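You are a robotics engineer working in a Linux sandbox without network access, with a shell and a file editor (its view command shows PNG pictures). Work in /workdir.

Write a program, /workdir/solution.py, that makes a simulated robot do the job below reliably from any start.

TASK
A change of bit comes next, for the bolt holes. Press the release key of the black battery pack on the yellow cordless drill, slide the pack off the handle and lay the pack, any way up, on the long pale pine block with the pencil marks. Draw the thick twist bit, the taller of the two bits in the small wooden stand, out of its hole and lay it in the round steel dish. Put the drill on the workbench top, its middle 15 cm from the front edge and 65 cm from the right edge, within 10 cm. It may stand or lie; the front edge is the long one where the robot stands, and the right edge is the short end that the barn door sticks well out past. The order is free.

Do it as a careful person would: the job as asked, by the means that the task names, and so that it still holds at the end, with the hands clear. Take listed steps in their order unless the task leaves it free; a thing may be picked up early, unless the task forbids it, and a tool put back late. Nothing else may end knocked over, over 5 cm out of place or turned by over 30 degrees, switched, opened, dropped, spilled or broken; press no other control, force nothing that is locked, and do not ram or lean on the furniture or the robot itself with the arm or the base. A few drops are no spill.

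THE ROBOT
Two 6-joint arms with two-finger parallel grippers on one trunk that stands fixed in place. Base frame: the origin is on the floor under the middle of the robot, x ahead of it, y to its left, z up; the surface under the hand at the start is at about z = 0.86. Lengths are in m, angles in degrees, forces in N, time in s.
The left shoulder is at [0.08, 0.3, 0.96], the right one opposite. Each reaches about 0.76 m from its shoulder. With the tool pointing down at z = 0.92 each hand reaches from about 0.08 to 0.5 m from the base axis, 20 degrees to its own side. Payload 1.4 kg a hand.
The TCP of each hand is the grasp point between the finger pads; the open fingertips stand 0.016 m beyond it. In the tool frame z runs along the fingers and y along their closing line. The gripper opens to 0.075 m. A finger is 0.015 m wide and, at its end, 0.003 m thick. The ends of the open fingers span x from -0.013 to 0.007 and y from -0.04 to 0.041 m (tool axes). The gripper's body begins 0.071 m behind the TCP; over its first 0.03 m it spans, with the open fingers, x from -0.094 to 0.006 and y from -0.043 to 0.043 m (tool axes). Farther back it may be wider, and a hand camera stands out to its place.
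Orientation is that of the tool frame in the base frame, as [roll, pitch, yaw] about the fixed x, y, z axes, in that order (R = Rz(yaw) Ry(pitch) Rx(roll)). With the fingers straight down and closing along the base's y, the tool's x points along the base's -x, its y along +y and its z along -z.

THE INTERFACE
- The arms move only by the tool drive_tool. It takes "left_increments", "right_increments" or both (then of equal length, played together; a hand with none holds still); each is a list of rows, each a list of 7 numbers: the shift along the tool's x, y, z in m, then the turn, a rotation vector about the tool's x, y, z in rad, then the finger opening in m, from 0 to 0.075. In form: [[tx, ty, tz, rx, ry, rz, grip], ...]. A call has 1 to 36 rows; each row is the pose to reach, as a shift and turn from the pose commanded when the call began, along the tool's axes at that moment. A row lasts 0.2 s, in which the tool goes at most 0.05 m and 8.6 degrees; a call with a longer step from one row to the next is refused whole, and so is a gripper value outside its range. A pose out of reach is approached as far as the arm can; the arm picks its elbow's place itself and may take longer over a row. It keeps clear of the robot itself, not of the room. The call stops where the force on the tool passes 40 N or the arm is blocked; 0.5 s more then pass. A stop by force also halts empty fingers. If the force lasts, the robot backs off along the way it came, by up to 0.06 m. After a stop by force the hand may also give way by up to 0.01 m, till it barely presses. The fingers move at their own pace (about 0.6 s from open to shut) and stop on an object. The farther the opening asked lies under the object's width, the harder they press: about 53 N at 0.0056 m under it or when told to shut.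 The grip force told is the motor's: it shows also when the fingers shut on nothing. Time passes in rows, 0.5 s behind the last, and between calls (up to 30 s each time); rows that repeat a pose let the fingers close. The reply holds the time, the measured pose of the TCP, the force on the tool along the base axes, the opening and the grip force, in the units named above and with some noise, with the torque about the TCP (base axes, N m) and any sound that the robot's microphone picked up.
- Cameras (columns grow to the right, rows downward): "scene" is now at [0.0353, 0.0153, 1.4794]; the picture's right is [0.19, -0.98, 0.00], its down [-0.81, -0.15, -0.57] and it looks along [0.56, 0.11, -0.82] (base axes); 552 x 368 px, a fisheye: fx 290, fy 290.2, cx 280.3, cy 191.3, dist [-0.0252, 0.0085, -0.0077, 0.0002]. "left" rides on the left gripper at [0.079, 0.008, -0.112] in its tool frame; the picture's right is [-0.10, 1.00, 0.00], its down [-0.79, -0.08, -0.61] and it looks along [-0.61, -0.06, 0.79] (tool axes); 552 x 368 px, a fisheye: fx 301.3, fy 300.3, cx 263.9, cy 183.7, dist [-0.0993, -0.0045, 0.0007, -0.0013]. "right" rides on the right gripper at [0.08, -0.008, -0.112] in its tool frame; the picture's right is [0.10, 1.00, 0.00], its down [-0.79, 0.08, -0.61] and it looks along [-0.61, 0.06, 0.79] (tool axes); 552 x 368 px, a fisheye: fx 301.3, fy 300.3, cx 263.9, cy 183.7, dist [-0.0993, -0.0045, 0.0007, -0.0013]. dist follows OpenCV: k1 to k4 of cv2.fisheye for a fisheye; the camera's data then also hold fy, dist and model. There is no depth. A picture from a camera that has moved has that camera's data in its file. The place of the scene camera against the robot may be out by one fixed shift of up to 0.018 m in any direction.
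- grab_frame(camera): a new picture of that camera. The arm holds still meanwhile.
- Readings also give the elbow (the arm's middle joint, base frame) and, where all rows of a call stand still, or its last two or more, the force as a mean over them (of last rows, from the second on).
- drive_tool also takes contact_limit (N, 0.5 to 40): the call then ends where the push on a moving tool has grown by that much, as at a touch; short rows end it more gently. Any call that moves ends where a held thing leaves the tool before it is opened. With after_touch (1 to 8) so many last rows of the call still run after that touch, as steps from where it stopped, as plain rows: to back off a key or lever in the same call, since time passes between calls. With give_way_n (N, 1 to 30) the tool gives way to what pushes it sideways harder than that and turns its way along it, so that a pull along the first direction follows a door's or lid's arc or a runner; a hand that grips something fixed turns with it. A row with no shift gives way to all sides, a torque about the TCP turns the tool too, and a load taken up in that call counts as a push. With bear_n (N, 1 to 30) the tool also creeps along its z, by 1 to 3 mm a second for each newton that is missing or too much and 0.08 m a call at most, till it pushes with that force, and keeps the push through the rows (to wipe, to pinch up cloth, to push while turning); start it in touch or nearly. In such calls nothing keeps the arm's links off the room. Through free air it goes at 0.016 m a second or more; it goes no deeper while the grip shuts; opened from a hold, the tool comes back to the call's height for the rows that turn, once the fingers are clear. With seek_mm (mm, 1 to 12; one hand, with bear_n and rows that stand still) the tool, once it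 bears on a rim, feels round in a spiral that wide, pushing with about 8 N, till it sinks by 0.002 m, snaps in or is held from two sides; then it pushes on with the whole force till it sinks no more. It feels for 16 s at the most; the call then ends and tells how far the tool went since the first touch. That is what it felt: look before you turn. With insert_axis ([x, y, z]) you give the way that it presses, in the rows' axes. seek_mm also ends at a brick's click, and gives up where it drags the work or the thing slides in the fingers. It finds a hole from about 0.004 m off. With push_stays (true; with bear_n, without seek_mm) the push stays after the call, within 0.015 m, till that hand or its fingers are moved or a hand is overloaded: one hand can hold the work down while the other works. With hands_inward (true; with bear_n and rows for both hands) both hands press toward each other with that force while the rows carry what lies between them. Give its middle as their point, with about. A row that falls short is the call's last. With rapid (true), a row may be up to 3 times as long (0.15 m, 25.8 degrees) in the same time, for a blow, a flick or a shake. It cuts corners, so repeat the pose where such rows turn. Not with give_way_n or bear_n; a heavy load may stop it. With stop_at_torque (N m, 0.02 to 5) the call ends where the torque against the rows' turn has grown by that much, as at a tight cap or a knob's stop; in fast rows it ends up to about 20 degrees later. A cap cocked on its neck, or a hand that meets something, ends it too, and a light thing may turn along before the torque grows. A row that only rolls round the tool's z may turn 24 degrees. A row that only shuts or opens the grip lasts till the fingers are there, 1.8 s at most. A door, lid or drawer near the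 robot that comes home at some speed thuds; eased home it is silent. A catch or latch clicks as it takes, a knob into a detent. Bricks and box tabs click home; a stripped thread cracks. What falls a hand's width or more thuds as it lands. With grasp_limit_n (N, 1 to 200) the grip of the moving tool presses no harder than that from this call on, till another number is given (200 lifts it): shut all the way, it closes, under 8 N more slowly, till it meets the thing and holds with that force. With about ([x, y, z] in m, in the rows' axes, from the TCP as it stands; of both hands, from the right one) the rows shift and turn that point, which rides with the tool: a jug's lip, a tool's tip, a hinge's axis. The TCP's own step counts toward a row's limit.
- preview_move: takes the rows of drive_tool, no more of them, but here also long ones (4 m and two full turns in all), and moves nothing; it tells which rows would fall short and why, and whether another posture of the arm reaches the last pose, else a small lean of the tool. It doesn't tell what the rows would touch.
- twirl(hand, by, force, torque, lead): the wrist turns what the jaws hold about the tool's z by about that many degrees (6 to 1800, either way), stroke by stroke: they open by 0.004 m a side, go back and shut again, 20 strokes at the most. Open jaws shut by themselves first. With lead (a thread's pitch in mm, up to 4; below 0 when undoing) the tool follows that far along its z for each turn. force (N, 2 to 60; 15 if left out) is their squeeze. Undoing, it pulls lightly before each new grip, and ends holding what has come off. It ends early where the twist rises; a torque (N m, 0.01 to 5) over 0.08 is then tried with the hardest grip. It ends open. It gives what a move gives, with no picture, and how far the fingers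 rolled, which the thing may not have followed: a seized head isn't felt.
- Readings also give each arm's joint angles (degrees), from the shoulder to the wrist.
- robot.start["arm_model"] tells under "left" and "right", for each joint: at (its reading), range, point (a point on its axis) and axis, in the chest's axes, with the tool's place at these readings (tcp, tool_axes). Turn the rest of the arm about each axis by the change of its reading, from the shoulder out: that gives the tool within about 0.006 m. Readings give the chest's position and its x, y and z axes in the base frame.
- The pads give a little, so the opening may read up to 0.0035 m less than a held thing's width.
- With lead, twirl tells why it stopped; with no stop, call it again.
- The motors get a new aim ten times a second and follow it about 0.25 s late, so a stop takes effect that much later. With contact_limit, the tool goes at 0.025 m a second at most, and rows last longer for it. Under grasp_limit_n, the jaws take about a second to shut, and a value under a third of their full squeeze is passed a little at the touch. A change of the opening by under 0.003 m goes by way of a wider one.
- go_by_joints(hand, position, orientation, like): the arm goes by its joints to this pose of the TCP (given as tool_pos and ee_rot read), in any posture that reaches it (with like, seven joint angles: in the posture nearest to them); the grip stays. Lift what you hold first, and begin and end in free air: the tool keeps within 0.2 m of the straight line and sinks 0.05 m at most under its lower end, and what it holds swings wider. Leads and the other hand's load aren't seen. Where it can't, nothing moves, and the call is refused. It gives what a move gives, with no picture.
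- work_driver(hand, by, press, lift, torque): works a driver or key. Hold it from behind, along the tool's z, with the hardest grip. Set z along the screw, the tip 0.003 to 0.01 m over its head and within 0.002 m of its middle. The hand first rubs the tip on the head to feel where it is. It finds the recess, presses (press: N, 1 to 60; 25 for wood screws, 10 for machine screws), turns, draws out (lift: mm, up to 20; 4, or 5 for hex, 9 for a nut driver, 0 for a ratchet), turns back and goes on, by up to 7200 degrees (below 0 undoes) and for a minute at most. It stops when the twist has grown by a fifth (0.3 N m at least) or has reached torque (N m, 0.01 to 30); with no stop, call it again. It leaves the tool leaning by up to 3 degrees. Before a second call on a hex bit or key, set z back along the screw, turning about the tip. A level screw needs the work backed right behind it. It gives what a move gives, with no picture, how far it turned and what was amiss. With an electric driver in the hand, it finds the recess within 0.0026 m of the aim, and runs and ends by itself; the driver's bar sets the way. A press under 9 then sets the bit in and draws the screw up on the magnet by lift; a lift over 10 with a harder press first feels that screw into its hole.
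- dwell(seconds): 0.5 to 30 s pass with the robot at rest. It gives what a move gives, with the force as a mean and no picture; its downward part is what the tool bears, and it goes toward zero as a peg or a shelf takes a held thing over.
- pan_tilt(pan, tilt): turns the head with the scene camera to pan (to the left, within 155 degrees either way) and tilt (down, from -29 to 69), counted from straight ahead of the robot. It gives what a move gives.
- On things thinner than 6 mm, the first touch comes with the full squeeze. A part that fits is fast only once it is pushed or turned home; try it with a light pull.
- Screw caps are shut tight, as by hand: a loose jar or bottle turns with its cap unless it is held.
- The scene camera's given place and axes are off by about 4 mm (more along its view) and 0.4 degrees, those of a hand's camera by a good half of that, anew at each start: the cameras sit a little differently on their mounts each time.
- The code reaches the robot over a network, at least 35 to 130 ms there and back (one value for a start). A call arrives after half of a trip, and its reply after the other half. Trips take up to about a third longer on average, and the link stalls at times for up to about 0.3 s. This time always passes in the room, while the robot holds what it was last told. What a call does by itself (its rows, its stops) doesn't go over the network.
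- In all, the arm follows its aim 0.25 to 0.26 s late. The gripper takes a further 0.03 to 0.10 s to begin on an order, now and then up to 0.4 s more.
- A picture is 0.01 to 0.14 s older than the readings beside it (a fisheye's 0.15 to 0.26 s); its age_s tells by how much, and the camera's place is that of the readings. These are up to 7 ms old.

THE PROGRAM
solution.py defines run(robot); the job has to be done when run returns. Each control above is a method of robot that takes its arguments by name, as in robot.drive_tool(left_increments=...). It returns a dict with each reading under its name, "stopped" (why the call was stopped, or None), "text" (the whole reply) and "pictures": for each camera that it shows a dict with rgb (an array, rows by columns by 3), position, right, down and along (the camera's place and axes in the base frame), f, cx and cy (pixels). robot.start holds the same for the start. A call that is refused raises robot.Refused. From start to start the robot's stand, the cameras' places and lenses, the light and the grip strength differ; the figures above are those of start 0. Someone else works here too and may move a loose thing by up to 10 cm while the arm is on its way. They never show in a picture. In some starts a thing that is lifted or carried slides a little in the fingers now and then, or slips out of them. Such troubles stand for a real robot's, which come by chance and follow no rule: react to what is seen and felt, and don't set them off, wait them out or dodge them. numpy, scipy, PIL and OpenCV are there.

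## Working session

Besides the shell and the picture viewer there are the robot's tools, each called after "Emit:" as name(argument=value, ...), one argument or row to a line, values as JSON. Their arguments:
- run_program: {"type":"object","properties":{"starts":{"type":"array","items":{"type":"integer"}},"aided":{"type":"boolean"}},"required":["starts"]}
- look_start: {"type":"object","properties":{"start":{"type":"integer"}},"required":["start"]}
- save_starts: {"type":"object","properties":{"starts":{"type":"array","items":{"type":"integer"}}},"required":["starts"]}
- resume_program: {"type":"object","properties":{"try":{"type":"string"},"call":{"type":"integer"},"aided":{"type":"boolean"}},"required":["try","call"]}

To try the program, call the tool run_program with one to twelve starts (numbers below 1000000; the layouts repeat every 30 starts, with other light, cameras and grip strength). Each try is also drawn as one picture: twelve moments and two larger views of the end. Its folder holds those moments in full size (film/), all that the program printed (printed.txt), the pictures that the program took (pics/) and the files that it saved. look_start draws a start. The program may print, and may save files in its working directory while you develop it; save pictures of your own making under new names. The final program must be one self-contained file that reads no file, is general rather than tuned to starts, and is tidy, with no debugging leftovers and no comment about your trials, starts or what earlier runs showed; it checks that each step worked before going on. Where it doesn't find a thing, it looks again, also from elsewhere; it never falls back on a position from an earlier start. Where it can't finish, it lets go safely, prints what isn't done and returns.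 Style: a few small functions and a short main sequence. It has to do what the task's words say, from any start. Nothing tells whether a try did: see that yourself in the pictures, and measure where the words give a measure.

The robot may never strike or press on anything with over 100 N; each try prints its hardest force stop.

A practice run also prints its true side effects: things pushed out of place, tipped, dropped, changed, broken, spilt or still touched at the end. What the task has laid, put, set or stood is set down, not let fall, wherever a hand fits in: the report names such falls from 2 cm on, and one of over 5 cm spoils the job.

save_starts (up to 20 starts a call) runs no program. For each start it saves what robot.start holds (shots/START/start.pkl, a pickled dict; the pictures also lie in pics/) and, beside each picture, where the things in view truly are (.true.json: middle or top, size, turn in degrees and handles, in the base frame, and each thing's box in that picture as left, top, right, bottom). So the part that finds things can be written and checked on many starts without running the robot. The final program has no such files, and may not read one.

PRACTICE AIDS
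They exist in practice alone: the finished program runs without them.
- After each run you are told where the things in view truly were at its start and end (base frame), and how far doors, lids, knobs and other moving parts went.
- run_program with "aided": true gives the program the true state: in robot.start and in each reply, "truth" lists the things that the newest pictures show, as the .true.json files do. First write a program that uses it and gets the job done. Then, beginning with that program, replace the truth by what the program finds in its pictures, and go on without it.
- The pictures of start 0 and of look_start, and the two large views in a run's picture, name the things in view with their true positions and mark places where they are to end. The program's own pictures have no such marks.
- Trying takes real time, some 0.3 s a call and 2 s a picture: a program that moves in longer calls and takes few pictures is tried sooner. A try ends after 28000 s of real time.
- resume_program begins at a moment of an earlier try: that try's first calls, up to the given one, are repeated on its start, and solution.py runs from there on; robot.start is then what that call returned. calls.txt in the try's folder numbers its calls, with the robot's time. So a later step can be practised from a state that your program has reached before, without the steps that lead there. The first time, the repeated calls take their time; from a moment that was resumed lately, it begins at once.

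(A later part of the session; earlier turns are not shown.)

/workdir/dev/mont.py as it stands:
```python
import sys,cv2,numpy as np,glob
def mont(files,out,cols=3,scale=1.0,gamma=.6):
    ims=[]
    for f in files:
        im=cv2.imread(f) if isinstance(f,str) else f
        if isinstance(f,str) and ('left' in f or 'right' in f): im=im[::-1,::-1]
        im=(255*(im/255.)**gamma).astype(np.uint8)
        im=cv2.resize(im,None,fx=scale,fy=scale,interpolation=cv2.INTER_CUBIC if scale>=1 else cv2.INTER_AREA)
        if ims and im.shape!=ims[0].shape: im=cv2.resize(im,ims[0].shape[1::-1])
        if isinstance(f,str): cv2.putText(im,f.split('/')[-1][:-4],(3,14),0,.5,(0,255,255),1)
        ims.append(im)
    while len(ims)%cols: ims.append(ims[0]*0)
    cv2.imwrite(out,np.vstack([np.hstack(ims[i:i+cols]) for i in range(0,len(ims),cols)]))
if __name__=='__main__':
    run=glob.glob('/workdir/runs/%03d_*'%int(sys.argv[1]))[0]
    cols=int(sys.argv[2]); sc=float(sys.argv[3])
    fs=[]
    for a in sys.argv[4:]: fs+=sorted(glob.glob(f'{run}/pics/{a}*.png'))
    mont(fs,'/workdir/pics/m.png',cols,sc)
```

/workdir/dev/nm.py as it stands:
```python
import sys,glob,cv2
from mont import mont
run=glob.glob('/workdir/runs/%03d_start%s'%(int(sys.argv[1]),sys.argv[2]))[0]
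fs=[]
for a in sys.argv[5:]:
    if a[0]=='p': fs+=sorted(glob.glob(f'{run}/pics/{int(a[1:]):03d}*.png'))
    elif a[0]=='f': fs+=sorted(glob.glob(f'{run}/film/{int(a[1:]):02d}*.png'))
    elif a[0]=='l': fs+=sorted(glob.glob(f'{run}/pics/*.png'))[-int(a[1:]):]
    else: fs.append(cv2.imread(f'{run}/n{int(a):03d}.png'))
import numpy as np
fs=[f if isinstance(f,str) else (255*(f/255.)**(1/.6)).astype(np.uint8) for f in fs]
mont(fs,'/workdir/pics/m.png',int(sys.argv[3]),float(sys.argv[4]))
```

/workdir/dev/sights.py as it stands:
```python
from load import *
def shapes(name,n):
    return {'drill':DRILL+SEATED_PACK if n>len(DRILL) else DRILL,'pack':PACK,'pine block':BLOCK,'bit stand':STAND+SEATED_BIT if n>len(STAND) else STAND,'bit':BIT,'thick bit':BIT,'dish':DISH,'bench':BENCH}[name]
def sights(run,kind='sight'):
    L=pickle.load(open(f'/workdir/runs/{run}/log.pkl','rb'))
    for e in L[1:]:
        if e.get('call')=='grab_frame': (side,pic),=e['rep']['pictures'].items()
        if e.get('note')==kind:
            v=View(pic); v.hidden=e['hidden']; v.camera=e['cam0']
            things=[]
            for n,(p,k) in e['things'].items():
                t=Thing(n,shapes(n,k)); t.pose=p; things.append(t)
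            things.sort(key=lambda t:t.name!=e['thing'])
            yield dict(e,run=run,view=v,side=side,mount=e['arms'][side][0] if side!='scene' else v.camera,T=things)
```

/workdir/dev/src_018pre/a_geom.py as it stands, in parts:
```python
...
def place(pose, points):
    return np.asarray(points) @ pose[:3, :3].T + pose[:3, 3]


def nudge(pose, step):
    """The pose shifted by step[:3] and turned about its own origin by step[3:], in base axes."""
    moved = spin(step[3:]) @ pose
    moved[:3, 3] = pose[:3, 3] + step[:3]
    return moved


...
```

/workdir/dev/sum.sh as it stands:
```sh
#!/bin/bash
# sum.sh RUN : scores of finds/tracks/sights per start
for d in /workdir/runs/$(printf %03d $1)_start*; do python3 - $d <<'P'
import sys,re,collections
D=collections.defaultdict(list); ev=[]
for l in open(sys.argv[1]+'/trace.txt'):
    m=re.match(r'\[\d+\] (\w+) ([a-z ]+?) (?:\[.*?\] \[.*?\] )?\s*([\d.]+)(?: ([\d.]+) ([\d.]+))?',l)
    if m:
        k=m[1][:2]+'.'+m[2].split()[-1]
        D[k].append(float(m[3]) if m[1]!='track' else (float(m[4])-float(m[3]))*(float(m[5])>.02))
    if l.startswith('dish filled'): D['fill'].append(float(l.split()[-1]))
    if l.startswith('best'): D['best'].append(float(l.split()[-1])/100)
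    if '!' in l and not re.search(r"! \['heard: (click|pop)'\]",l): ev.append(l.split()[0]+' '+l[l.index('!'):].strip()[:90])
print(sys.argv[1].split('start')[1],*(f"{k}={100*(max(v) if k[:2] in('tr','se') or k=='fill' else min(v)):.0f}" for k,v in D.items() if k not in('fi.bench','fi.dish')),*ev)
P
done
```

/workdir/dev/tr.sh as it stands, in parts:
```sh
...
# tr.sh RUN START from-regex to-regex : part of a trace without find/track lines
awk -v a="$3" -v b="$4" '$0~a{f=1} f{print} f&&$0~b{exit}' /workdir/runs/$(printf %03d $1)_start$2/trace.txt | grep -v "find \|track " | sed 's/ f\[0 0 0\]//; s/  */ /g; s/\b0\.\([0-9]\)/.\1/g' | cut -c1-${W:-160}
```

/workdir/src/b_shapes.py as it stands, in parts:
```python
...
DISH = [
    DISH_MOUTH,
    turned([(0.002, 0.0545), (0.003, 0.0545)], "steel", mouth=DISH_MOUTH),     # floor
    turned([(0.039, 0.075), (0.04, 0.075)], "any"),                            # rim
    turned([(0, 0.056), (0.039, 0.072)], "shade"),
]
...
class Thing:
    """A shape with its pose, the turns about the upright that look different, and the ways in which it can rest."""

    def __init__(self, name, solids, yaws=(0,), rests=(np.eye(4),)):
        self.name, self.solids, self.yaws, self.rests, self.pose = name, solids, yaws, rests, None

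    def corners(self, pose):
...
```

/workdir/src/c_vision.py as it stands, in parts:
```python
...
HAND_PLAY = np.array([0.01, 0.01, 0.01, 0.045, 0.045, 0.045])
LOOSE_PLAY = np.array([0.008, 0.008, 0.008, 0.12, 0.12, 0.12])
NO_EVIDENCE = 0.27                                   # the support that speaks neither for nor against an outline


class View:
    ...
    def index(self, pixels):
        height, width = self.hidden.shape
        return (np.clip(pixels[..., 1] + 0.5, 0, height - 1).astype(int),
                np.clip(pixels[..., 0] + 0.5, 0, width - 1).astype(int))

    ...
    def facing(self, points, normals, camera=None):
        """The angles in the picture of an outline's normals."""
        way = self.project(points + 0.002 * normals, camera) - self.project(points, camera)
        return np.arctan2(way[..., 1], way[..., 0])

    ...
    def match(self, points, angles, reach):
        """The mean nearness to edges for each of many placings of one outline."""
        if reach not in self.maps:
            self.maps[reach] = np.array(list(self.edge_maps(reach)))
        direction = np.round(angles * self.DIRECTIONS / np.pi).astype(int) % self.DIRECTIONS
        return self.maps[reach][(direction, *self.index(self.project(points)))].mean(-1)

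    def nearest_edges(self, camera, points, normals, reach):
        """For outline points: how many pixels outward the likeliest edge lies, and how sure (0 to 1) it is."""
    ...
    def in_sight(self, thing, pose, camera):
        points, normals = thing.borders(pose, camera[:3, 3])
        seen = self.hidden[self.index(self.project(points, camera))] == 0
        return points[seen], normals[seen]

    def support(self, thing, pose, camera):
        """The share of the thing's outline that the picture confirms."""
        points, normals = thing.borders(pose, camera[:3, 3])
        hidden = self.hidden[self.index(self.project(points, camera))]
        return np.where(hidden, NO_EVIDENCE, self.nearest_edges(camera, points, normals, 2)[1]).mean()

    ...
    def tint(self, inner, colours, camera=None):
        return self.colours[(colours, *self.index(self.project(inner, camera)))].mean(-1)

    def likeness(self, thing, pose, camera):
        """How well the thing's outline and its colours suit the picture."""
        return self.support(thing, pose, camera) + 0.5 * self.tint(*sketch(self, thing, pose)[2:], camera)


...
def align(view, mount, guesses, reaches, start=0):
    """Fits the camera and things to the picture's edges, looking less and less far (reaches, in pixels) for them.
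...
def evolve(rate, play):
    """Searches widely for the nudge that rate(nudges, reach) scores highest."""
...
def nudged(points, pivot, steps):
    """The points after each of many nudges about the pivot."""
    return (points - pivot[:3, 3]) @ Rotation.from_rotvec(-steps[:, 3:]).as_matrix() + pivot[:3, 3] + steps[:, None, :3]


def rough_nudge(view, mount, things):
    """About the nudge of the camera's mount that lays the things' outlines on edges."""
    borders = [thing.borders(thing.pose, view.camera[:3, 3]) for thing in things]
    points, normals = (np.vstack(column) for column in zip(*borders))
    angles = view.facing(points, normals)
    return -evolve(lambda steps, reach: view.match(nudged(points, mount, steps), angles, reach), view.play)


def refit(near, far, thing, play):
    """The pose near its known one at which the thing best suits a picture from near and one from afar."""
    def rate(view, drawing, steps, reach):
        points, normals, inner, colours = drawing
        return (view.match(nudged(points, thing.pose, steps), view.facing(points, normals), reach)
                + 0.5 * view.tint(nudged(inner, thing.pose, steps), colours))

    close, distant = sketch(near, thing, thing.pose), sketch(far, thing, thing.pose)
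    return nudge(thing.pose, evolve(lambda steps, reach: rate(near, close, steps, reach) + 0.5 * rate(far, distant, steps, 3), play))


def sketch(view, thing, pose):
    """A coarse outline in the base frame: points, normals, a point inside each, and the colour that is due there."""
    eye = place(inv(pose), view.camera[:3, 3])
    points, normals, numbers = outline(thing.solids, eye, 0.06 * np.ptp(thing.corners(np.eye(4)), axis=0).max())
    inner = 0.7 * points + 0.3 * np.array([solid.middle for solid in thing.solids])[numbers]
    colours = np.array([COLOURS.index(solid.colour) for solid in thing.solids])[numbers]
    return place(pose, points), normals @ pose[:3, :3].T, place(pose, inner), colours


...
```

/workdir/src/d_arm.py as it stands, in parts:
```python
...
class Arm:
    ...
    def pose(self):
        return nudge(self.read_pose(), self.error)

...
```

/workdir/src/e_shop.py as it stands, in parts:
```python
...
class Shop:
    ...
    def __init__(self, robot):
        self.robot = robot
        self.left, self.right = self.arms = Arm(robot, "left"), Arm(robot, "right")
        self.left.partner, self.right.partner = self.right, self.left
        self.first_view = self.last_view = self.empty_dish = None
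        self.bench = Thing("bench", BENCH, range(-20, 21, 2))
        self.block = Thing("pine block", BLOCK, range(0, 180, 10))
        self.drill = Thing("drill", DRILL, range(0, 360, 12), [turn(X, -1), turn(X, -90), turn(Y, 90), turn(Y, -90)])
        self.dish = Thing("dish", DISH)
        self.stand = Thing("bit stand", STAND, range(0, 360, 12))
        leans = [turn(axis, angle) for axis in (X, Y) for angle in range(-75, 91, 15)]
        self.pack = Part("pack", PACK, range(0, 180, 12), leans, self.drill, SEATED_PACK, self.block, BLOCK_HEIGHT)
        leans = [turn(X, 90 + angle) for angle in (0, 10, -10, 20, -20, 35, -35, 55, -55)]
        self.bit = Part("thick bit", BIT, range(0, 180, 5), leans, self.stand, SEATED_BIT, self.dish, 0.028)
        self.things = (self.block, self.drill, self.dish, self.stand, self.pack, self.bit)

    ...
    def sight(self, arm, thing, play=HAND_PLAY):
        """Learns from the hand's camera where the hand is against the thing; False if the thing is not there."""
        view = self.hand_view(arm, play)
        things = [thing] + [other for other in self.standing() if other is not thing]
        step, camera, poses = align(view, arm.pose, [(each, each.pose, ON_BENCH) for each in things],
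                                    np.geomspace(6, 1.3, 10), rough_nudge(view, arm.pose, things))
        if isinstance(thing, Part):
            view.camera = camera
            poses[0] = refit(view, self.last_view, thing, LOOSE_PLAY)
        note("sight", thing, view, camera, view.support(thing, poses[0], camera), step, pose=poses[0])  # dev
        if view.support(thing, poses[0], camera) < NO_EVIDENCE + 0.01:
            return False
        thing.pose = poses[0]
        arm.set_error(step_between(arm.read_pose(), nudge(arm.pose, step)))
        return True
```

Emit:
run_program(
  starts=[102,103,104,114,115,118],
)

```text
start 102: the program ran to its end; ended at 262 s after 141 calls; force stops 0; side effects: none; picture: runs/019_start102/film.png
truly, at the start (base frame, m): cordless drill middle [0.72, 0.125, 0.918], turned -180.0 degrees; black battery pack middle [0.72, 0.249, 0.924], turned -180.0 degrees; pine test block middle [0.51, 0.39, 0.879], turned -90.0 degrees; 3/8 inch twist bit middle [0.58, -0.062, 0.933], turned 180.0 degrees; steel parts dish middle [0.535, -0.259, 0.88], turned 180.0 degrees; workbench top top [0.695, 0.39, 0.86], turned -180.0 degrees; bit stand middle [0.58, -0.11, 0.877], turned -90.0 degrees; 1/8 inch pilot bit middle [0.58, -0.11, 0.915], turned 180.0 degrees; hex bolt middle [0.682, -0.288, 0.888], turned -163.0 degrees; hex bolt middle [0.702, -0.223, 0.866], turned -109.0 degrees; hex bolt middle [0.703, -0.171, 0.866], turned 83.0 degrees; hex nut middle [0.738, -0.282, 0.864], turned 180.0 degrees; hex bolt middle [0.702, -0.104, 0.866], turned -143.0 degrees; hex nut middle [0.751, -0.194, 0.864], turned -134.0 degrees; hex nut middle [0.768, -0.219, 0.864], turned -157.0 degrees; flat washer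 middle [0.778, -0.161, 0.861], turned -125.0 degrees
truly, at the end (base frame, m): cordless drill middle [0.536, 0.115, 0.918], turned 175.0 degrees; black battery pack middle [0.496, 0.379, 0.954], turned -178.0 degrees; pine test block middle [0.51, 0.39, 0.879], turned -90.0 degrees; 3/8 inch twist bit middle [0.535, -0.262, 0.893], turned 156.0 degrees; steel parts dish middle [0.536, -0.258, 0.88], turned 177.0 degrees; workbench top top [0.695, 0.39, 0.86], turned -180.0 degrees; black battery pack release key middle [0.496, 0.356, 0.999], turned to -0.0 degrees (shut 0.0, open 9.0)
truly, parts that move: drill gear slider slides from 0 (shut) to 12 (open) mm: -0 at the start, -0 to -0 on the way, -0 at the end; drill clutch collar turns from 0 (shut) to 240 (open) degrees: 0 at the start, 0 to 0 on the way, 0 at the end; drill chuck turns from 0 (shut) to 360 (open) degrees: 0 at the start, 0 to 0 on the way, -0 at the end; chuck sleeve turns from 0 (shut) to 180 (open) degrees: 0 at the start, 0 to 0 on the way, 0 at the end; drill direction switch slides from -5 (shut) to 5 (open) mm: 5 at the start, 5 to 5 on the way, 5 at the end; drill trigger slides from 0 (shut) to 9 (open) mm: -0 at the start, -0 to -0 on the way, -0 at the end; black battery pack release key turns from 0 (shut) to 9 (open) degrees: -0 at the start, -0 to 9 on the way, -0 at the end
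All done.

start 103: the program ran to its end; ended at 255 s after 137 calls; force stops 0; side effects: none; picture: runs/019_start103/film.png
truly, at the start (base frame, m): cordless drill middle [0.67, 0.075, 0.918], turned -180.0 degrees; black battery pack middle [0.67, 0.199, 0.924], turned -180.0 degrees; pine test block middle [0.46, 0.34, 0.879], turned -90.0 degrees; 3/8 inch twist bit middle [0.53, -0.112, 0.933], turned 180.0 degrees; steel parts dish middle [0.485, -0.309, 0.88], turned 180.0 degrees; workbench top top [0.645, 0.34, 0.86], turned -180.0 degrees; bit stand middle [0.53, -0.16, 0.877], turned -90.0 degrees; 1/8 inch pilot bit middle [0.53, -0.16, 0.915], turned 180.0 degrees; black battery pack release key middle [0.67, 0.177, 0.97], turned to -0.0 degrees (shut 0.0, open 9.0); hex bolt middle [0.632, -0.338, 0.888], turned -163.0 degrees; drill trigger middle [0.67, 0.062, 0.935], slid to -0.0 (shut 0.0, open 0.009); drill direction switch middle [0.665, 0.039, 0.923], slid to 0.005 (shut -0.005, open 0.005); hex bolt middle [0.652, -0.273, 0.866], turned -109.0 degrees; hex bolt middle [0.653, -0.221, 0.866], turned 83.0 degrees; hex bolt middle [0.652, -0.154, 0.866], turned -143.0 degrees; drill clutch collar middle [0.67, 0.003, 0.992], turned to 0.0 degrees (shut 0.0, open 240.0)
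truly, at the end (base frame, m): cordless drill middle [0.51, 0.063, 0.918], turned 168.0 degrees; black battery pack middle [0.444, 0.326, 0.954], turned 168.0 degrees; pine test block middle [0.46, 0.34, 0.879], turned -90.0 degrees; 3/8 inch twist bit middle [0.484, -0.312, 0.89], turned 140.0 degrees; steel parts dish middle [0.485, -0.308, 0.88], turned 180.0 degrees; workbench top top [0.645, 0.34, 0.86], turned -180.0 degrees; black battery pack release key middle [0.439, 0.303, 0.999], turned to -0.0 degrees (shut 0.0, open 9.0)
truly, parts that move: black battery pack release key turns from 0 (shut) to 9 (open) degrees: -0 at the start, -0 to 9 on the way, -0 at the end; drill trigger slides from 0 (shut) to 9 (open) mm: -0 at the start, -0 to -0 on the way, -0 at the end; drill direction switch slides from -5 (shut) to 5 (open) mm: 5 at the start, 5 to 5 on the way, 5 at the end; drill clutch collar turns from 0 (shut) to 240 (open) degrees: 0 at the start, 0 to 0 on the way, 0 at the end; drill chuck turns from 0 (shut) to 360 (open) degrees: 0 at the start, 0 to 0 on the way, 0 at the end; drill gear slider slides from 0 (shut) to 12 (open) mm: -0 at the start, -0 to -0 on the way, -0 at the end; chuck sleeve turns from 0 (shut) to 180 (open) degrees: 0 at the start, 0 to 0 on the way, 0 at the end
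All done.

start 104: the program ran to its end; ended at 262 s after 140 calls; force stops 0; side effects: none; picture: runs/019_start104/film.png
truly, at the start (base frame, m): cordless drill middle [0.72, 0.075, 0.918], turned -180.0 degrees; black battery pack middle [0.72, 0.199, 0.924], turned -180.0 degrees; pine test block middle [0.51, 0.34, 0.879], turned -90.0 degrees; 3/8 inch twist bit middle [0.58, -0.112, 0.933], turned 180.0 degrees; steel parts dish middle [0.535, -0.309, 0.88], turned 180.0 degrees; workbench top top [0.695, 0.34, 0.86], turned -180.0 degrees; bit stand middle [0.58, -0.16, 0.877], turned -90.0 degrees; 1/8 inch pilot bit middle [0.58, -0.16, 0.915], turned 180.0 degrees; hex bolt middle [0.682, -0.338, 0.888], turned -163.0 degrees; hex bolt middle [0.702, -0.273, 0.866], turned -109.0 degrees; hex bolt middle [0.703, -0.221, 0.866], turned 83.0 degrees; hex bolt middle [0.702, -0.154, 0.866], turned -143.0 degrees; hex nut middle [0.738, -0.332, 0.864], turned 180.0 degrees; hex nut middle [0.751, -0.244, 0.864], turned -134.0 degrees; hex nut middle [0.768, -0.269, 0.864], turned -157.0 degrees; flat washer middle [0.786, -0.322, 0.861], turned -169.0 degrees
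truly, at the end (base frame, m): cordless drill middle [0.537, 0.071, 0.918], turned 170.0 degrees; black battery pack middle [0.495, 0.331, 0.954], turned 166.0 degrees; pine test block middle [0.51, 0.34, 0.879], turned -90.0 degrees; 3/8 inch twist bit middle [0.54, -0.309, 0.893], turned 165.0 degrees; steel parts dish middle [0.535, -0.306, 0.88], turned -179.0 degrees; workbench top top [0.695, 0.34, 0.86], turned -180.0 degrees; black battery pack release key middle [0.489, 0.308, 0.999], turned to -0.0 degrees (shut 0.0, open 9.0)
truly, parts that move: drill gear slider slides from 0 (shut) to 12 (open) mm: -0 at the start, -0 to -0 on the way, -0 at the end; drill clutch collar turns from 0 (shut) to 240 (open) degrees: 0 at the start, 0 to 0 on the way, 0 at the end; drill chuck turns from 0 (shut) to 360 (open) degrees: 0 at the start, 0 to 0 on the way, 0 at the end; chuck sleeve turns from 0 (shut) to 180 (open) degrees: 0 at the start, 0 to 0 on the way, 0 at the end; drill direction switch slides from -5 (shut) to 5 (open) mm: 5 at the start, 5 to 5 on the way, 5 at the end; drill trigger slides from 0 (shut) to 9 (open) mm: -0 at the start, -0 to -0 on the way, -0 at the end; black battery pack release key turns from 0 (shut) to 9 (open) degrees: -0 at the start, -0 to 9 on the way, -0 at the end
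All done.

start 114: the program ran to its end; ended at 268 s after 137 calls; force stops 0; side effects: none; picture: runs/019_start114/film.png
truly, at the start (base frame, m): cordless drill middle [0.62, -0.025, 0.918], turned -180.0 degrees; black battery pack middle [0.62, 0.099, 0.924], turned -180.0 degrees; pine test block middle [0.41, 0.24, 0.879], turned -90.0 degrees; 3/8 inch twist bit middle [0.48, -0.212, 0.933], turned 180.0 degrees; steel parts dish middle [0.435, -0.409, 0.88], turned 180.0 degrees; workbench top top [0.595, 0.24, 0.86], turned -180.0 degrees; bit stand middle [0.48, -0.26, 0.877], turned -90.0 degrees; 9/16 inch spanner middle [0.665, 0.395, 0.864], turned -172.0 degrees; hex bolt middle [0.603, -0.321, 0.866], turned 83.0 degrees; hex bolt middle [0.602, -0.254, 0.866], turned -143.0 degrees; hex bolt middle [0.582, -0.438, 0.888], turned -163.0 degrees; hex bolt middle [0.602, -0.373, 0.866], turned -109.0 degrees; hex nut middle [0.651, -0.344, 0.864], turned -134.0 degrees; drill gear slider middle [0.62, -0.133, 0.916], slid to -0.0 (shut 0.0, open 0.012); lag screw middle [0.718, 0.327, 0.866], turned -93.0 degrees; lag screw middle [0.718, 0.297, 0.866], turned -91.0 degrees
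truly, at the end (base frame, m): cordless drill middle [0.457, -0.054, 0.918], turned 166.0 degrees; black battery pack middle [0.406, 0.237, 0.954], turned 164.0 degrees; pine test block middle [0.41, 0.24, 0.879], turned -90.0 degrees; 3/8 inch twist bit middle [0.432, -0.412, 0.893], turned 174.0 degrees; steel parts dish middle [0.435, -0.409, 0.88], turned 177.0 degrees; workbench top top [0.595, 0.24, 0.86], turned -180.0 degrees; black battery pack release key middle [0.4, 0.215, 0.999], turned to -0.0 degrees (shut 0.0, open 9.0); 1/8 inch pilot bit middle [0.478, -0.262, 0.915], turned -178.0 degrees; safety goggles middle [0.42, 0.84, 0.897], turned -80.0 degrees; bit stand middle [0.477, -0.262, 0.877], turned -88.0 degrees; hex bolt middle [0.582, -0.438, 0.888], turned -163.0 degrees; 35 mm Forstner bit middle [0.44, -0.125, 1.074], turned 166.0 degrees; chuck sleeve middle [0.44, -0.125, 1.031], turned to 0.0 degrees (shut 0.0, open 180.0); drill chuck middle [0.44, -0.125, 1.03], turned to -0.0 degrees (shut 0.0, open 360.0); drill clutch collar middle [0.44, -0.125, 0.991], turned to 0.0 degrees (shut 0.0, open 240.0)
truly, parts that move: drill gear slider slides from 0 (shut) to 12 (open) mm: -0 at the start, -0 to -0 on the way, -0 at the end; drill clutch collar turns from 0 (shut) to 240 (open) degrees: 0 at the start, 0 to 0 on the way, 0 at the end; drill chuck turns from 0 (shut) to 360 (open) degrees: 0 at the start, 0 to 0 on the way, -0 at the end; chuck sleeve turns from 0 (shut) to 180 (open) degrees: 0 at the start, 0 to 0 on the way, 0 at the end; drill direction switch slides from -5 (shut) to 5 (open) mm: 5 at the start, 5 to 5 on the way, 5 at the end; drill trigger slides from 0 (shut) to 9 (open) mm: -0 at the start, -0 to -0 on the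 way, -0 at the end; black battery pack release key turns from 0 (shut) to 9 (open) degrees: -0 at the start, -0 to 9 on the way, -0 at the end
All done.

start 115: the program ran to its end; ended at 272 s after 138 calls; force stops 0; side effects: none; picture: runs/019_start115/film.png
truly, at the start (base frame, m): cordless drill middle [0.72, 0.075, 0.918], turned -180.0 degrees; black battery pack middle [0.72, 0.199, 0.924], turned -180.0 degrees; pine test block middle [0.51, 0.34, 0.879], turned -90.0 degrees; 3/8 inch twist bit middle [0.58, -0.112, 0.933], turned 180.0 degrees; steel parts dish middle [0.535, -0.309, 0.88], turned 180.0 degrees; workbench top top [0.695, 0.34, 0.86], turned -180.0 degrees; bit stand middle [0.58, -0.16, 0.877], turned -90.0 degrees; 1/8 inch pilot bit middle [0.58, -0.16, 0.915], turned 180.0 degrees; hex bolt middle [0.682, -0.338, 0.888], turned -163.0 degrees; hex bolt middle [0.703, -0.221, 0.866], turned 83.0 degrees; hex bolt middle [0.702, -0.154, 0.866], turned -143.0 degrees; hex nut middle [0.738, -0.332, 0.864], turned 180.0 degrees; hex nut middle [0.751, -0.244, 0.864], turned -134.0 degrees; hex nut middle [0.768, -0.269, 0.864], turned -157.0 degrees; flat washer middle [0.786, -0.322, 0.861], turned -169.0 degrees; flat washer middle [0.778, -0.211, 0.861], turned -125.0 degrees
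truly, at the end (base frame, m): cordless drill middle [0.518, 0.068, 0.918], turned 169.0 degrees; black battery pack middle [0.49, 0.331, 0.954], turned 167.0 degrees; pine test block middle [0.51, 0.34, 0.879], turned -90.0 degrees; 3/8 inch twist bit middle [0.536, -0.31, 0.893], turned 163.0 degrees; steel parts dish middle [0.535, -0.307, 0.88], turned -180.0 degrees; workbench top top [0.695, 0.34, 0.86], turned -180.0 degrees; black battery pack release key middle [0.485, 0.308, 0.999], turned to -0.0 degrees (shut 0.0, open 9.0)
truly, parts that move: drill gear slider slides from 0 (shut) to 12 (open) mm: -0 at the start, -0 to -0 on the way, -0 at the end; drill clutch collar turns from 0 (shut) to 240 (open) degrees: 0 at the start, 0 to 0 on the way, 0 at the end; drill chuck turns from 0 (shut) to 360 (open) degrees: 0 at the start, 0 to 0 on the way, -0 at the end; chuck sleeve turns from 0 (shut) to 180 (open) degrees: 0 at the start, 0 to 0 on the way, 0 at the end; drill direction switch slides from -5 (shut) to 5 (open) mm: 5 at the start, 5 to 5 on the way, 5 at the end; drill trigger slides from 0 (shut) to 9 (open) mm: -0 at the start, -0 to -0 on the way, -0 at the end; black battery pack release key turns from 0 (shut) to 9 (open) degrees: -0 at the start, -0 to 9 on the way, -0 at the end
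All done.

start 118: the program ran to its end; ended at 271 s after 137 calls; force stops 0; side effects: none; picture: runs/019_start118/film.png
truly, at the start (base frame, m): cordless drill middle [0.62, -0.025, 0.918], turned -180.0 degrees; black battery pack middle [0.62, 0.099, 0.924], turned -180.0 degrees; pine test block middle [0.41, 0.24, 0.879], turned -90.0 degrees; 3/8 inch twist bit middle [0.48, -0.212, 0.933], turned 180.0 degrees; steel parts dish middle [0.435, -0.409, 0.88], turned 180.0 degrees; workbench top top [0.595, 0.24, 0.86], turned -180.0 degrees; bit stand middle [0.48, -0.26, 0.877], turned -90.0 degrees; 9/16 inch spanner middle [0.665, 0.395, 0.864], turned -172.0 degrees; hex bolt middle [0.603, -0.321, 0.866], turned 83.0 degrees; hex bolt middle [0.602, -0.254, 0.866], turned -143.0 degrees; hex bolt middle [0.582, -0.438, 0.888], turned -163.0 degrees; hex bolt middle [0.602, -0.373, 0.866], turned -109.0 degrees; hex nut middle [0.651, -0.344, 0.864], turned -134.0 degrees; lag screw middle [0.718, 0.327, 0.866], turned -93.0 degrees; drill gear slider middle [0.62, -0.133, 0.916], slid to -0.0 (shut 0.0, open 0.012); lag screw middle [0.718, 0.297, 0.866], turned -91.0 degrees
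truly, at the end (base frame, m): cordless drill middle [0.46, -0.058, 0.918], turned 157.0 degrees; black battery pack middle [0.407, 0.236, 0.954], turned 149.0 degrees; pine test block middle [0.41, 0.24, 0.879], turned -90.0 degrees; 3/8 inch twist bit middle [0.438, -0.418, 0.886], turned 151.0 degrees; steel parts dish middle [0.435, -0.409, 0.88], turned 178.0 degrees; workbench top top [0.595, 0.24, 0.86], turned -180.0 degrees; black battery pack release key middle [0.395, 0.216, 0.999], turned to -0.0 degrees (shut 0.0, open 9.0); 1/8 inch pilot bit middle [0.478, -0.263, 0.915], turned -178.0 degrees; safety goggles middle [0.42, 0.84, 0.897], turned -80.0 degrees; bit stand middle [0.478, -0.263, 0.877], turned -89.0 degrees; hex bolt middle [0.582, -0.438, 0.888], turned -163.0 degrees
truly, parts that move: drill gear slider slides from 0 (shut) to 12 (open) mm: -0 at the start, -0 to -0 on the way, -0 at the end; drill clutch collar turns from 0 (shut) to 240 (open) degrees: 0 at the start, 0 to 0 on the way, 0 at the end; drill chuck turns from 0 (shut) to 360 (open) degrees: 0 at the start, 0 to 0 on the way, -0 at the end; chuck sleeve turns from 0 (shut) to 180 (open) degrees: 0 at the start, 0 to 0 on the way, 0 at the end; drill direction switch slides from -5 (shut) to 5 (open) mm: 5 at the start, 5 to 5 on the way, 5 at the end; drill trigger slides from 0 (shut) to 9 (open) mm: -0 at the start, -0 to -0 on the way, -0 at the end; black battery pack release key turns from 0 (shut) to 9 (open) degrees: -0 at the start, -0 to 9 on the way, -0 at the end
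All done.
```

```bash
cd /workdir
dev/sum.sh 19; cd dev; cat > t30.py <<'E'
from sights import *
runs=sorted(glob.glob('/workdir/runs/01[89]_*'))[int(sys.argv[1])::2]; R=np.random.default_rng(int(sys.argv[1])); out=[]
for run in runs:
    for k,e in enumerate(sights(run.split('/')[-1])):
        if k>9: break
        v,M,T=e['view'],e['mount'],e['T']; th=T[0]; p0=th.pose; v.play=HAND_PLAY*(1,.4)[k%2]
        ref=inv(e['camera'])@e['pose']; g=place(inv(p0),place(M,[0,0,(.11,.05)[k%2]]))
        for d in (0,.02,.035,.05,.07,.1):
            a=R.uniform(0,6.28); th.pose=nudge(p0,np.r_[d*np.cos(a),d*np.sin(a),0,0,0,R.uniform(-.2,.2)*(d>0)])
            step,cam,poses=align(v,M,[(t,t.pose,ON_BENCH) for t in T],np.geomspace(6,1.3,10),rough_nudge(v,M,T))
            pts,nrm=v.in_sight(th,poses[0],cam); s2=v.nearest_edges(cam,pts,nrm,2)[1].mean() if len(pts) else 0
            out.append((k,d,v.support(th,poses[0],cam),s2,v.likeness(th,poses[0],cam),norm(place(inv(cam)@poses[0],g)-place(ref,g))))
np.save(f'/tmp/t30_{sys.argv[1]}.npy',out)
E
(python3 t30.py 0 & python3 t30.py 1; wait) 2>&1 | tail -5; cat > t30b.py <<'E'
import numpy as np
o=np.vstack([np.load(f'/tmp/t30_{i}.npy') for i in (0,1)])
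for k in range(10):
    a=o[o[:,0]==k]; z=a[a[:,1]==0]; bad=a[a[:,5]>.008]
    f=lambda x:' '.join(f'{100*np.min(x[:,c]):.0f}-{100*np.quantile(x[:,c],.9):.0f}-{100*np.max(x[:,c]):.0f}' for c in (2,3,4))
    print(k,'true',f(z),'err%.0f'%(z[:,5].max()*1000),'| bad',f(bad),'| ok by d',[int((a[a[:,1]==d][:,5]<.008).sum()) for d in np.unique(a[:,1])])
E
python3 t30b.py
```

```text
102 fi.block=81 fi.drill=68 fi.stand=84 fill=20 best=-14 tr.stand=0 si.stand=35 si.dish=48 tr.drill=-0 si.drill=33 tr.block=0 se.drill=16 fi.pack=91
103 fi.block=84 fi.drill=74 fi.stand=78 fill=24 best=-14 tr.stand=0 si.stand=48 si.dish=58 tr.drill=0 si.drill=33 tr.block=0 se.drill=15 fi.pack=88
104 fi.block=82 fi.drill=71 fi.stand=73 fill=20 best=-13 tr.stand=0 si.stand=39 si.dish=48 tr.drill=0 si.drill=32 tr.block=0 se.drill=15 fi.pack=86
114 fi.block=88 fi.drill=77 fi.stand=75 fill=19 best=-14 tr.stand=0 si.stand=45 si.dish=45 tr.drill=0 si.drill=30 tr.block=0 se.drill=17 fi.pack=83
115 fi.block=80 fi.drill=75 fi.stand=81 fill=20 best=-14 tr.stand=0 si.stand=38 si.dish=52 tr.drill=0 si.drill=34 tr.block=0 se.drill=18 fi.pack=87
118 fi.block=87 fi.drill=74 fi.stand=76 fill=14 best=-14 tr.stand=0 si.stand=45 si.dish=48 tr.drill=0 si.drill=34 tr.block=0 se.drill=13 fi.pack=87
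                                         ~~~~~~~~~~~~~~~~~~^^^^^^^^^^^^^^^^^^^^^^^^^^^^
  File "/workdir/src/c_vision.py", line 88, in nearest_edges
    slopes = cv2.remap(self.slopes, lines, None, cv2.INTER_CUBIC)
cv2.error: OpenCV(4.12.0) /io/opencv/modules/imgproc/src/imgwarp.cpp:1703: error: (-215:Assertion failed) !_map1.empty() in function 'remap'
Traceback (most recent call last):
  File "/workdir/dev/t30b.py", line 2, in <module>
    o=np.vstack([np.load(f'/tmp/t30_{i}.npy') for i in (0,1)])
                 ~~~~~~~^^^^^^^^^^^^^^^^^^^^^
FileNotFoundError: [Errno 2] No such file or directory: '/tmp/t30_0.npy'
```

```bash
cd /workdir/dev; python3 - <<'E'
s=open('t30.py').read()
s=s.replace("            step,cam,poses=align(","            if th.gap(v.camera[:3,3])<.02: continue\n            try: step,cam,poses=align(").replace("            pts,nrm=v.in_sight","            except cv2.error: continue\n            if th.gap(cam[:3,3])<.01: continue\n            pts,nrm=v.in_sight")
open('t30.py','w').write(s)
E
(python3 t30.py 0 & python3 t30.py 1; wait) 2>&1 | tail -15; python3 t30b.py
```

```text
0 true 35-49-54 39-54-56 52-81-94 err2 | bad 15-34-40 14-35-42 38-68-72 | ok by d [12, 12, 4, 2, 1, 0]
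1 true 40-48-49 42-52-53 75-83-84 err0 | bad 16-31-40 12-32-43 38-67-75 | ok by d [12, 9, 3, 0, 0, 0]
2 true 46-56-58 54-65-69 83-94-95 err1 | bad 9-22-30 4-18-31 34-44-67 | ok by d [12, 12, 11, 9, 2, 0]
3 true 47-57-61 55-68-73 83-94-97 err0 | bad 7-20-27 2-13-27 36-50-64 | ok by d [12, 12, 2, 0, 0, 0]
4 true 36-41-42 44-51-52 61-72-73 err5 | bad 16-32-36 16-37-41 33-61-67 | ok by d [12, 8, 8, 2, 0, 0]
5 true 32-35-35 39-45-47 54-62-62 err0 | bad 17-29-33 5-33-39 29-53-57 | ok by d [12, 3, 0, 0, 0, 0]
6 true 39-44-45 39-46-46 78-83-83 err1 | bad 9-35-45 7-35-46 24-73-86 | ok by d [12, 8, 5, 1, 0, 0]
7 true 35-40-42 35-41-43 78-84-86 err1 | bad 11-30-33 6-31-34 25-68-76 | ok by d [12, 4, 0, 0, 0, 0]
8 true 32-36-37 37-47-48 56-65-65 err6 | bad 17-32-36 13-38-45 29-56-60 | ok by d [12, 9, 6, 2, 0, 0]
9 true 30-34-34 35-43-43 50-57-57 err0 | bad 19-28-30 6-29-34 32-47-49 | ok by d [12, 2, 1, 0, 0, 0]
```

```bash
cd /workdir/dev; python3 - <<'E'
s=open('t30.py').read()
s=s.replace("if k>9","if k>1").replace("(0,.02,.035,.05,.07,.1)","(0,.02,.035,.035,.05,.05,.07,.07,.1,.1)")
s=s.replace("out.append((k,d,v.support(th,poses[0],cam),s2,v.likeness(th,poses[0],cam),","B=Thing('b',SEATED_BIT); out.append((k,d,v.support(th,poses[0],cam),v.support(B,poses[0],cam),v.likeness(B,poses[0],cam),")
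open('t31.py','w').write(s)
E
(python3 t31.py 0 & python3 t31.py 1; wait) 2>&1 | tail -15; sed 's/range(10)/range(2)/' t30b.py | python3; python3 nm.py 19 102 3 1 6 7 8 9 10 p7
```

```text
0 true 34-49-54 42-56-59 81-96-100 err1 | bad 16-32-47 1-39-49 32-72-93 | ok by d [12, 10, 5, 1, 0, 0]
1 true 40-48-49 42-50-52 84-91-94 err0 | bad 13-32-39 1-37-46 39-77-90 | ok by d [12, 7, 3, 0, 0, 0]
```

View /workdir/pics/m.png

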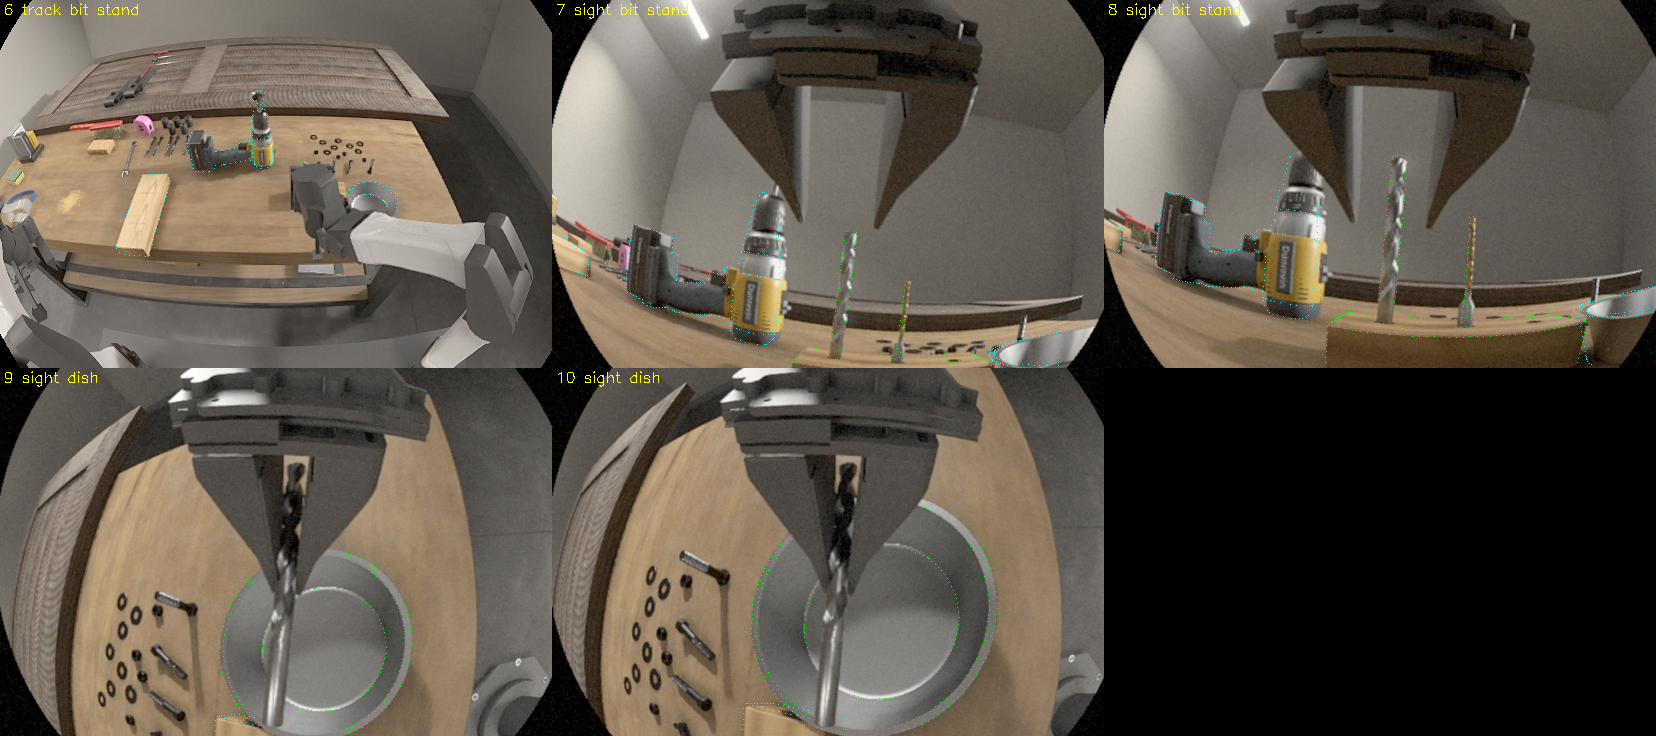

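```bash
cd /workdir; for s in 1 3; do echo == $s; grep -B3 -A4 "pop" runs/015_start$s/trace.txt | grep -v "find \|track " | sed 's/  */ /g; s/\b0\.\([0-9]\)/.\1/g' | cut -c1-330 | head -18; done; grep -n "grasp_limit\|def set_grip" -A3 runs/015_start1/solution.py | head -20
```

```text
== 1
#108 t238 l [.502 .172 .978] e[1 -1 1][0 0 0] f[0 0 7] F[0 1 -9] o49.3
#109 t240 l [.502 .173 .979] e[1 0 1][0 0 0] f[0 0 10] F[5 -1 -10] o49.3
#110 t241 l [.502 .173 .981] e[1 1 1][0 0 0] f[0 0 12] F[-1 1 -15] o49.3
#111 t242 l [.502 .174 1.001] e[1 1 20][0 -2 0] f[0 0 14] F[2 -1 -8] o49.3 D[509 48 918 175 1] P[518 172 945 176 2] ! ['heard: pop']
#112 t244 l [.511 .171 1.071] e[9 -3 -5][-1 -7 0] f[0 0 6] F[1 0 2] o0.0 P[520 172 924 175 1] !stopped in row 8 (left hand): the held thing left the tool; the commanded pose is now the measured one ['heard: snap', 'stopped in row 8 (left hand): the held thing left the tool; the commanded pose is now the measured one']
Setback: the left hand stopped: stopped in row 8 (left hand): the held thing left the tool; the commanded pose is now the measured one
#114 t248 r [.499 .077 .901] e[1 3 7][0 -2 1] f[0 0 0] F[0 -1 -8] o49.8
#115 t248 r [.499 .076 .902] e[0 0 1][-1 0 1] f[0 0 0] F[5 5 -8] o49.3
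== 3
698:    def set_grip(self, opening):
699-        self.grip = opening
700-        self.drive([self.command], 0.01)
701-
```

```bash
cd /workdir; grep -B7 -A2 "left the tool" runs/015_start3/trace.txt | grep -v "find \|track " | sed 's/  */ /g; s/\b0\.\([0-9]\)/.\1/g' | cut -c1-200 | head -10; echo; for f in runs/01[5-9]*/trace.txt; do echo -n "$(echo $f | cut -d/ -f2): "; grep -m1 "click" $f | sed 's/  */ /g; s/\b0\.\([0-9]\)/.\1/g' | awk '{for(i=4;i<=NF;i++) if(i<=6||$i~/^o/) printf "%s ",$i}'; grep -m1 -A1 "best take off" $f | tail -1 | sed 's/\b0\.\([0-9]\)/.\1/g' | cut -c16-36; done; diff <(grep -A4 "^def key_grasp" runs/015_start1/solution.py) <(grep -A4 "^def key_grasp" src/f_task.py); diff <(sed -n '/^def pull_pack/,/^def /p' runs/015_start1/solution.py) <(sed -n '/^def pull_pack/,/^def /p' runs/016_start1/solution.py)
```

```text
#104 t222 r [.532 .141 .895] e[-1 1 -3][-1 0 1] f[0 0 -9] F[0 0 10] o49.8
#105 t222 l [.558 .239 .975] e[0 0 0][0 0 0] f[0 0 0] F[-1 0 0] o49.4
#106 t224 l [.558 .239 .975] e[0 0 0][0 0 0] f[0 0 2] F[6 1 -1] o49.4
#107 t225 l [.558 .24 .975] e[1 1 0][0 0 0] f[0 0 5] F[-3 -1 -7] o49.4
#108 t227 l [.558 .239 .976] e[1 0 0][0 0 0] f[0 0 7] F[0 1 -9] o49.4
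#109 t228 l [.558 .24 .976] e[1 1 0][0 0 0] f[0 0 9] F[-4 0 -14] o49.4
#110 t230 l [.558 .24 .978] e[1 1 1][0 0 0] f[0 0 11] F[-6 1 -15] o49.4
#111 t232 l [.574 .237 1.043] e[16 -3 65][-1 -10 -1] f[0 0 14] F[1 0 0] o0.0 D[532 118 918 163 1] P[567 237 924 163 1] !stopped in row 4 (left hand): the held thing left the tool; the commanded pose i
Setback: the left hand stopped: stopped in row 4 (left hand): the held thing left the tool; the commanded pose is now the measured one
#113 t235 r [.533 .142 .901] e[0 1 7][-1 -1 0] f[0 0 0] F[4 5 -7] o49.4

015_start1: [.501 .174 .976] o49.3  [[-.82, .0, .57, -.0
015_start3: [.558 .239 .974] o49.4  [[-.77, .0, .64, -.0
016_start1: [.502 .173 .976] o49.3  [[-.82, .0, .57, -.0
016_start2: [.555 .186 .971] o49.5  [[-.71, .0, .71, -.0
016_start3: [.552 .235 .974] o49.4  [[-.77, .0, .64, -.0
016_start4: [.521 .164 .976] o49.3  [[-.82, .0, .57, -.0
017_start2: [.551 .189 .971] o49.7  [[-.77, .0, .64, -.0
017_start4: 017_start5: [.504 .065 .971] o49.8  [[-.77, .0, .64, -.0
018_start10: [.516 .183 .971] o49.5  [[-.82, .0, .57, -.0
018_start11: [.554 .184 .973] o49.9  [[-.77, .0, .64, -.0
018_start23: [.467 .071 .975] o49.5  [[-.82, .0, .57, -.0
018_start6: [.559 .25 .972] o49.6  [[-.77, .0, .64, -.0
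018_start7: [.532 .203 .973] o49.3  [[-.82, .0, .57, -.0
018_start9: [.555 .22 .97 o49.7  [[-.77, .0, .64, -.0
019_start102: [.557 .243 .97 o50.2  [[-.77, .0, .64, -.0
019_start103: [.528 .191 .974] o49.5  [[-.82, .0, .57, -.0
019_start104: [.551 .192 .973] o49.6  [[-.77, .0, .64, -.0
019_start114: [.483 .059 .976] o49.6  [[-.82, .0, .57, -.0
019_start115: [.55 .192 .974] o49.4  [[-.77, .0, .64, -.0
019_start118: [.508 .073 .977] o49.6  [[-.77, .0, .64, -.0
```

```bash
cd /workdir; python3 - <<'E'
p='src/b_shapes.py'; s=open(p).read()
s=s.replace('''    def __init__(self, name, solids, yaws=(0,), rests=(np.eye(4),)):
        self.name, self.solids, self.yaws, self.rests, self.pose = name, solids, yaws, rests, None
''','''    def __init__(self, name, solids, yaws=(0,), rests=(np.eye(4),), proof=0.29):
        self.name, self.solids, self.yaws, self.rests, self.pose = name, solids, yaws, rests, None
        self.proof = proof                # the support that a hand's picture has to give to its outline
''')
open(p,'w').write(s)
p='src/e_shop.py'; s=open(p).read()
s=s.replace('Thing("dish", DISH)','Thing("dish", DISH, proof=0.38)').replace('STAND, range(0, 360, 12))','STAND, range(0, 360, 12), proof=0.36)')
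s=s.replace('''        if view.support(thing, poses[0], camera) < NO_EVIDENCE + 0.01:
''','''        if view.support(thing, poses[0], camera) < thing.proof:
            thing.proof = max(thing.proof - 0.05, 0.23)      # less will do once it has been found anew from afar
''')
open(p,'w').write(s)
p='src/c_vision.py'; s=open(p).read()
a=s.index('def refit'); b=s.index('def sketch')
s=s[:a]+'''def refit(near, far, part):
    """The pose near its known one at which a part best suits a picture from near and one from afar."""
    def in_base(steps):
        return (steps.reshape(-1, 2, 3) @ part.pose[:3, :3].T).reshape(-1, 6)

    def rate(view, drawing, steps, reach):
        points, normals, inner, colours = drawing
        return (view.match(nudged(points, part.pose, in_base(steps)), view.facing(points, normals), reach)
                + 0.5 * view.tint(nudged(inner, part.pose, in_base(steps)), colours))

    close, distant = sketch(near, part, part.pose), sketch(far, part, part.pose)
    step = evolve(lambda steps, reach: rate(near, close, steps, reach) + 0.5 * rate(far, distant, steps, 3), part.play)
    return nudge(part.pose, in_base(step)[0])


'''+s[b:]
s=s.replace("LOOSE_PLAY = np.array([0.008, 0.008, 0.008, 0.12, 0.12, 0.12])\n","LOOSE_PLAY = np.array([0.008, 0.008, 0.008, 0.12, 0.12, 0.12])\nROD_PLAY = np.array([0.008, 0.008, 0.014, 0.12, 0.12, 0])\n")
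open(p,'w').write(s)
E
grep -n "refit\|Part(" src/*.py; python3 dev/nm.py 18 7 2 1 42 43 2>/dev/null || (cd dev; python3 nm.py 18 7 2 1 42 43)
```

```text
src/b_shapes.py:185:class Part(Thing):
src/c_vision.py:210:def refit(near, far, part):
src/e_shop.py:20:        self.pack = Part("pack", PACK, range(0, 180, 12), leans, self.drill, SEATED_PACK, self.block, BLOCK_HEIGHT)
src/e_shop.py:22:        self.bit = Part("thick bit", BIT, range(0, 180, 5), leans, self.stand, SEATED_BIT, self.dish, 0.028)
src/e_shop.py:192:            poses[0] = refit(view, self.last_view, thing, LOOSE_PLAY)
```

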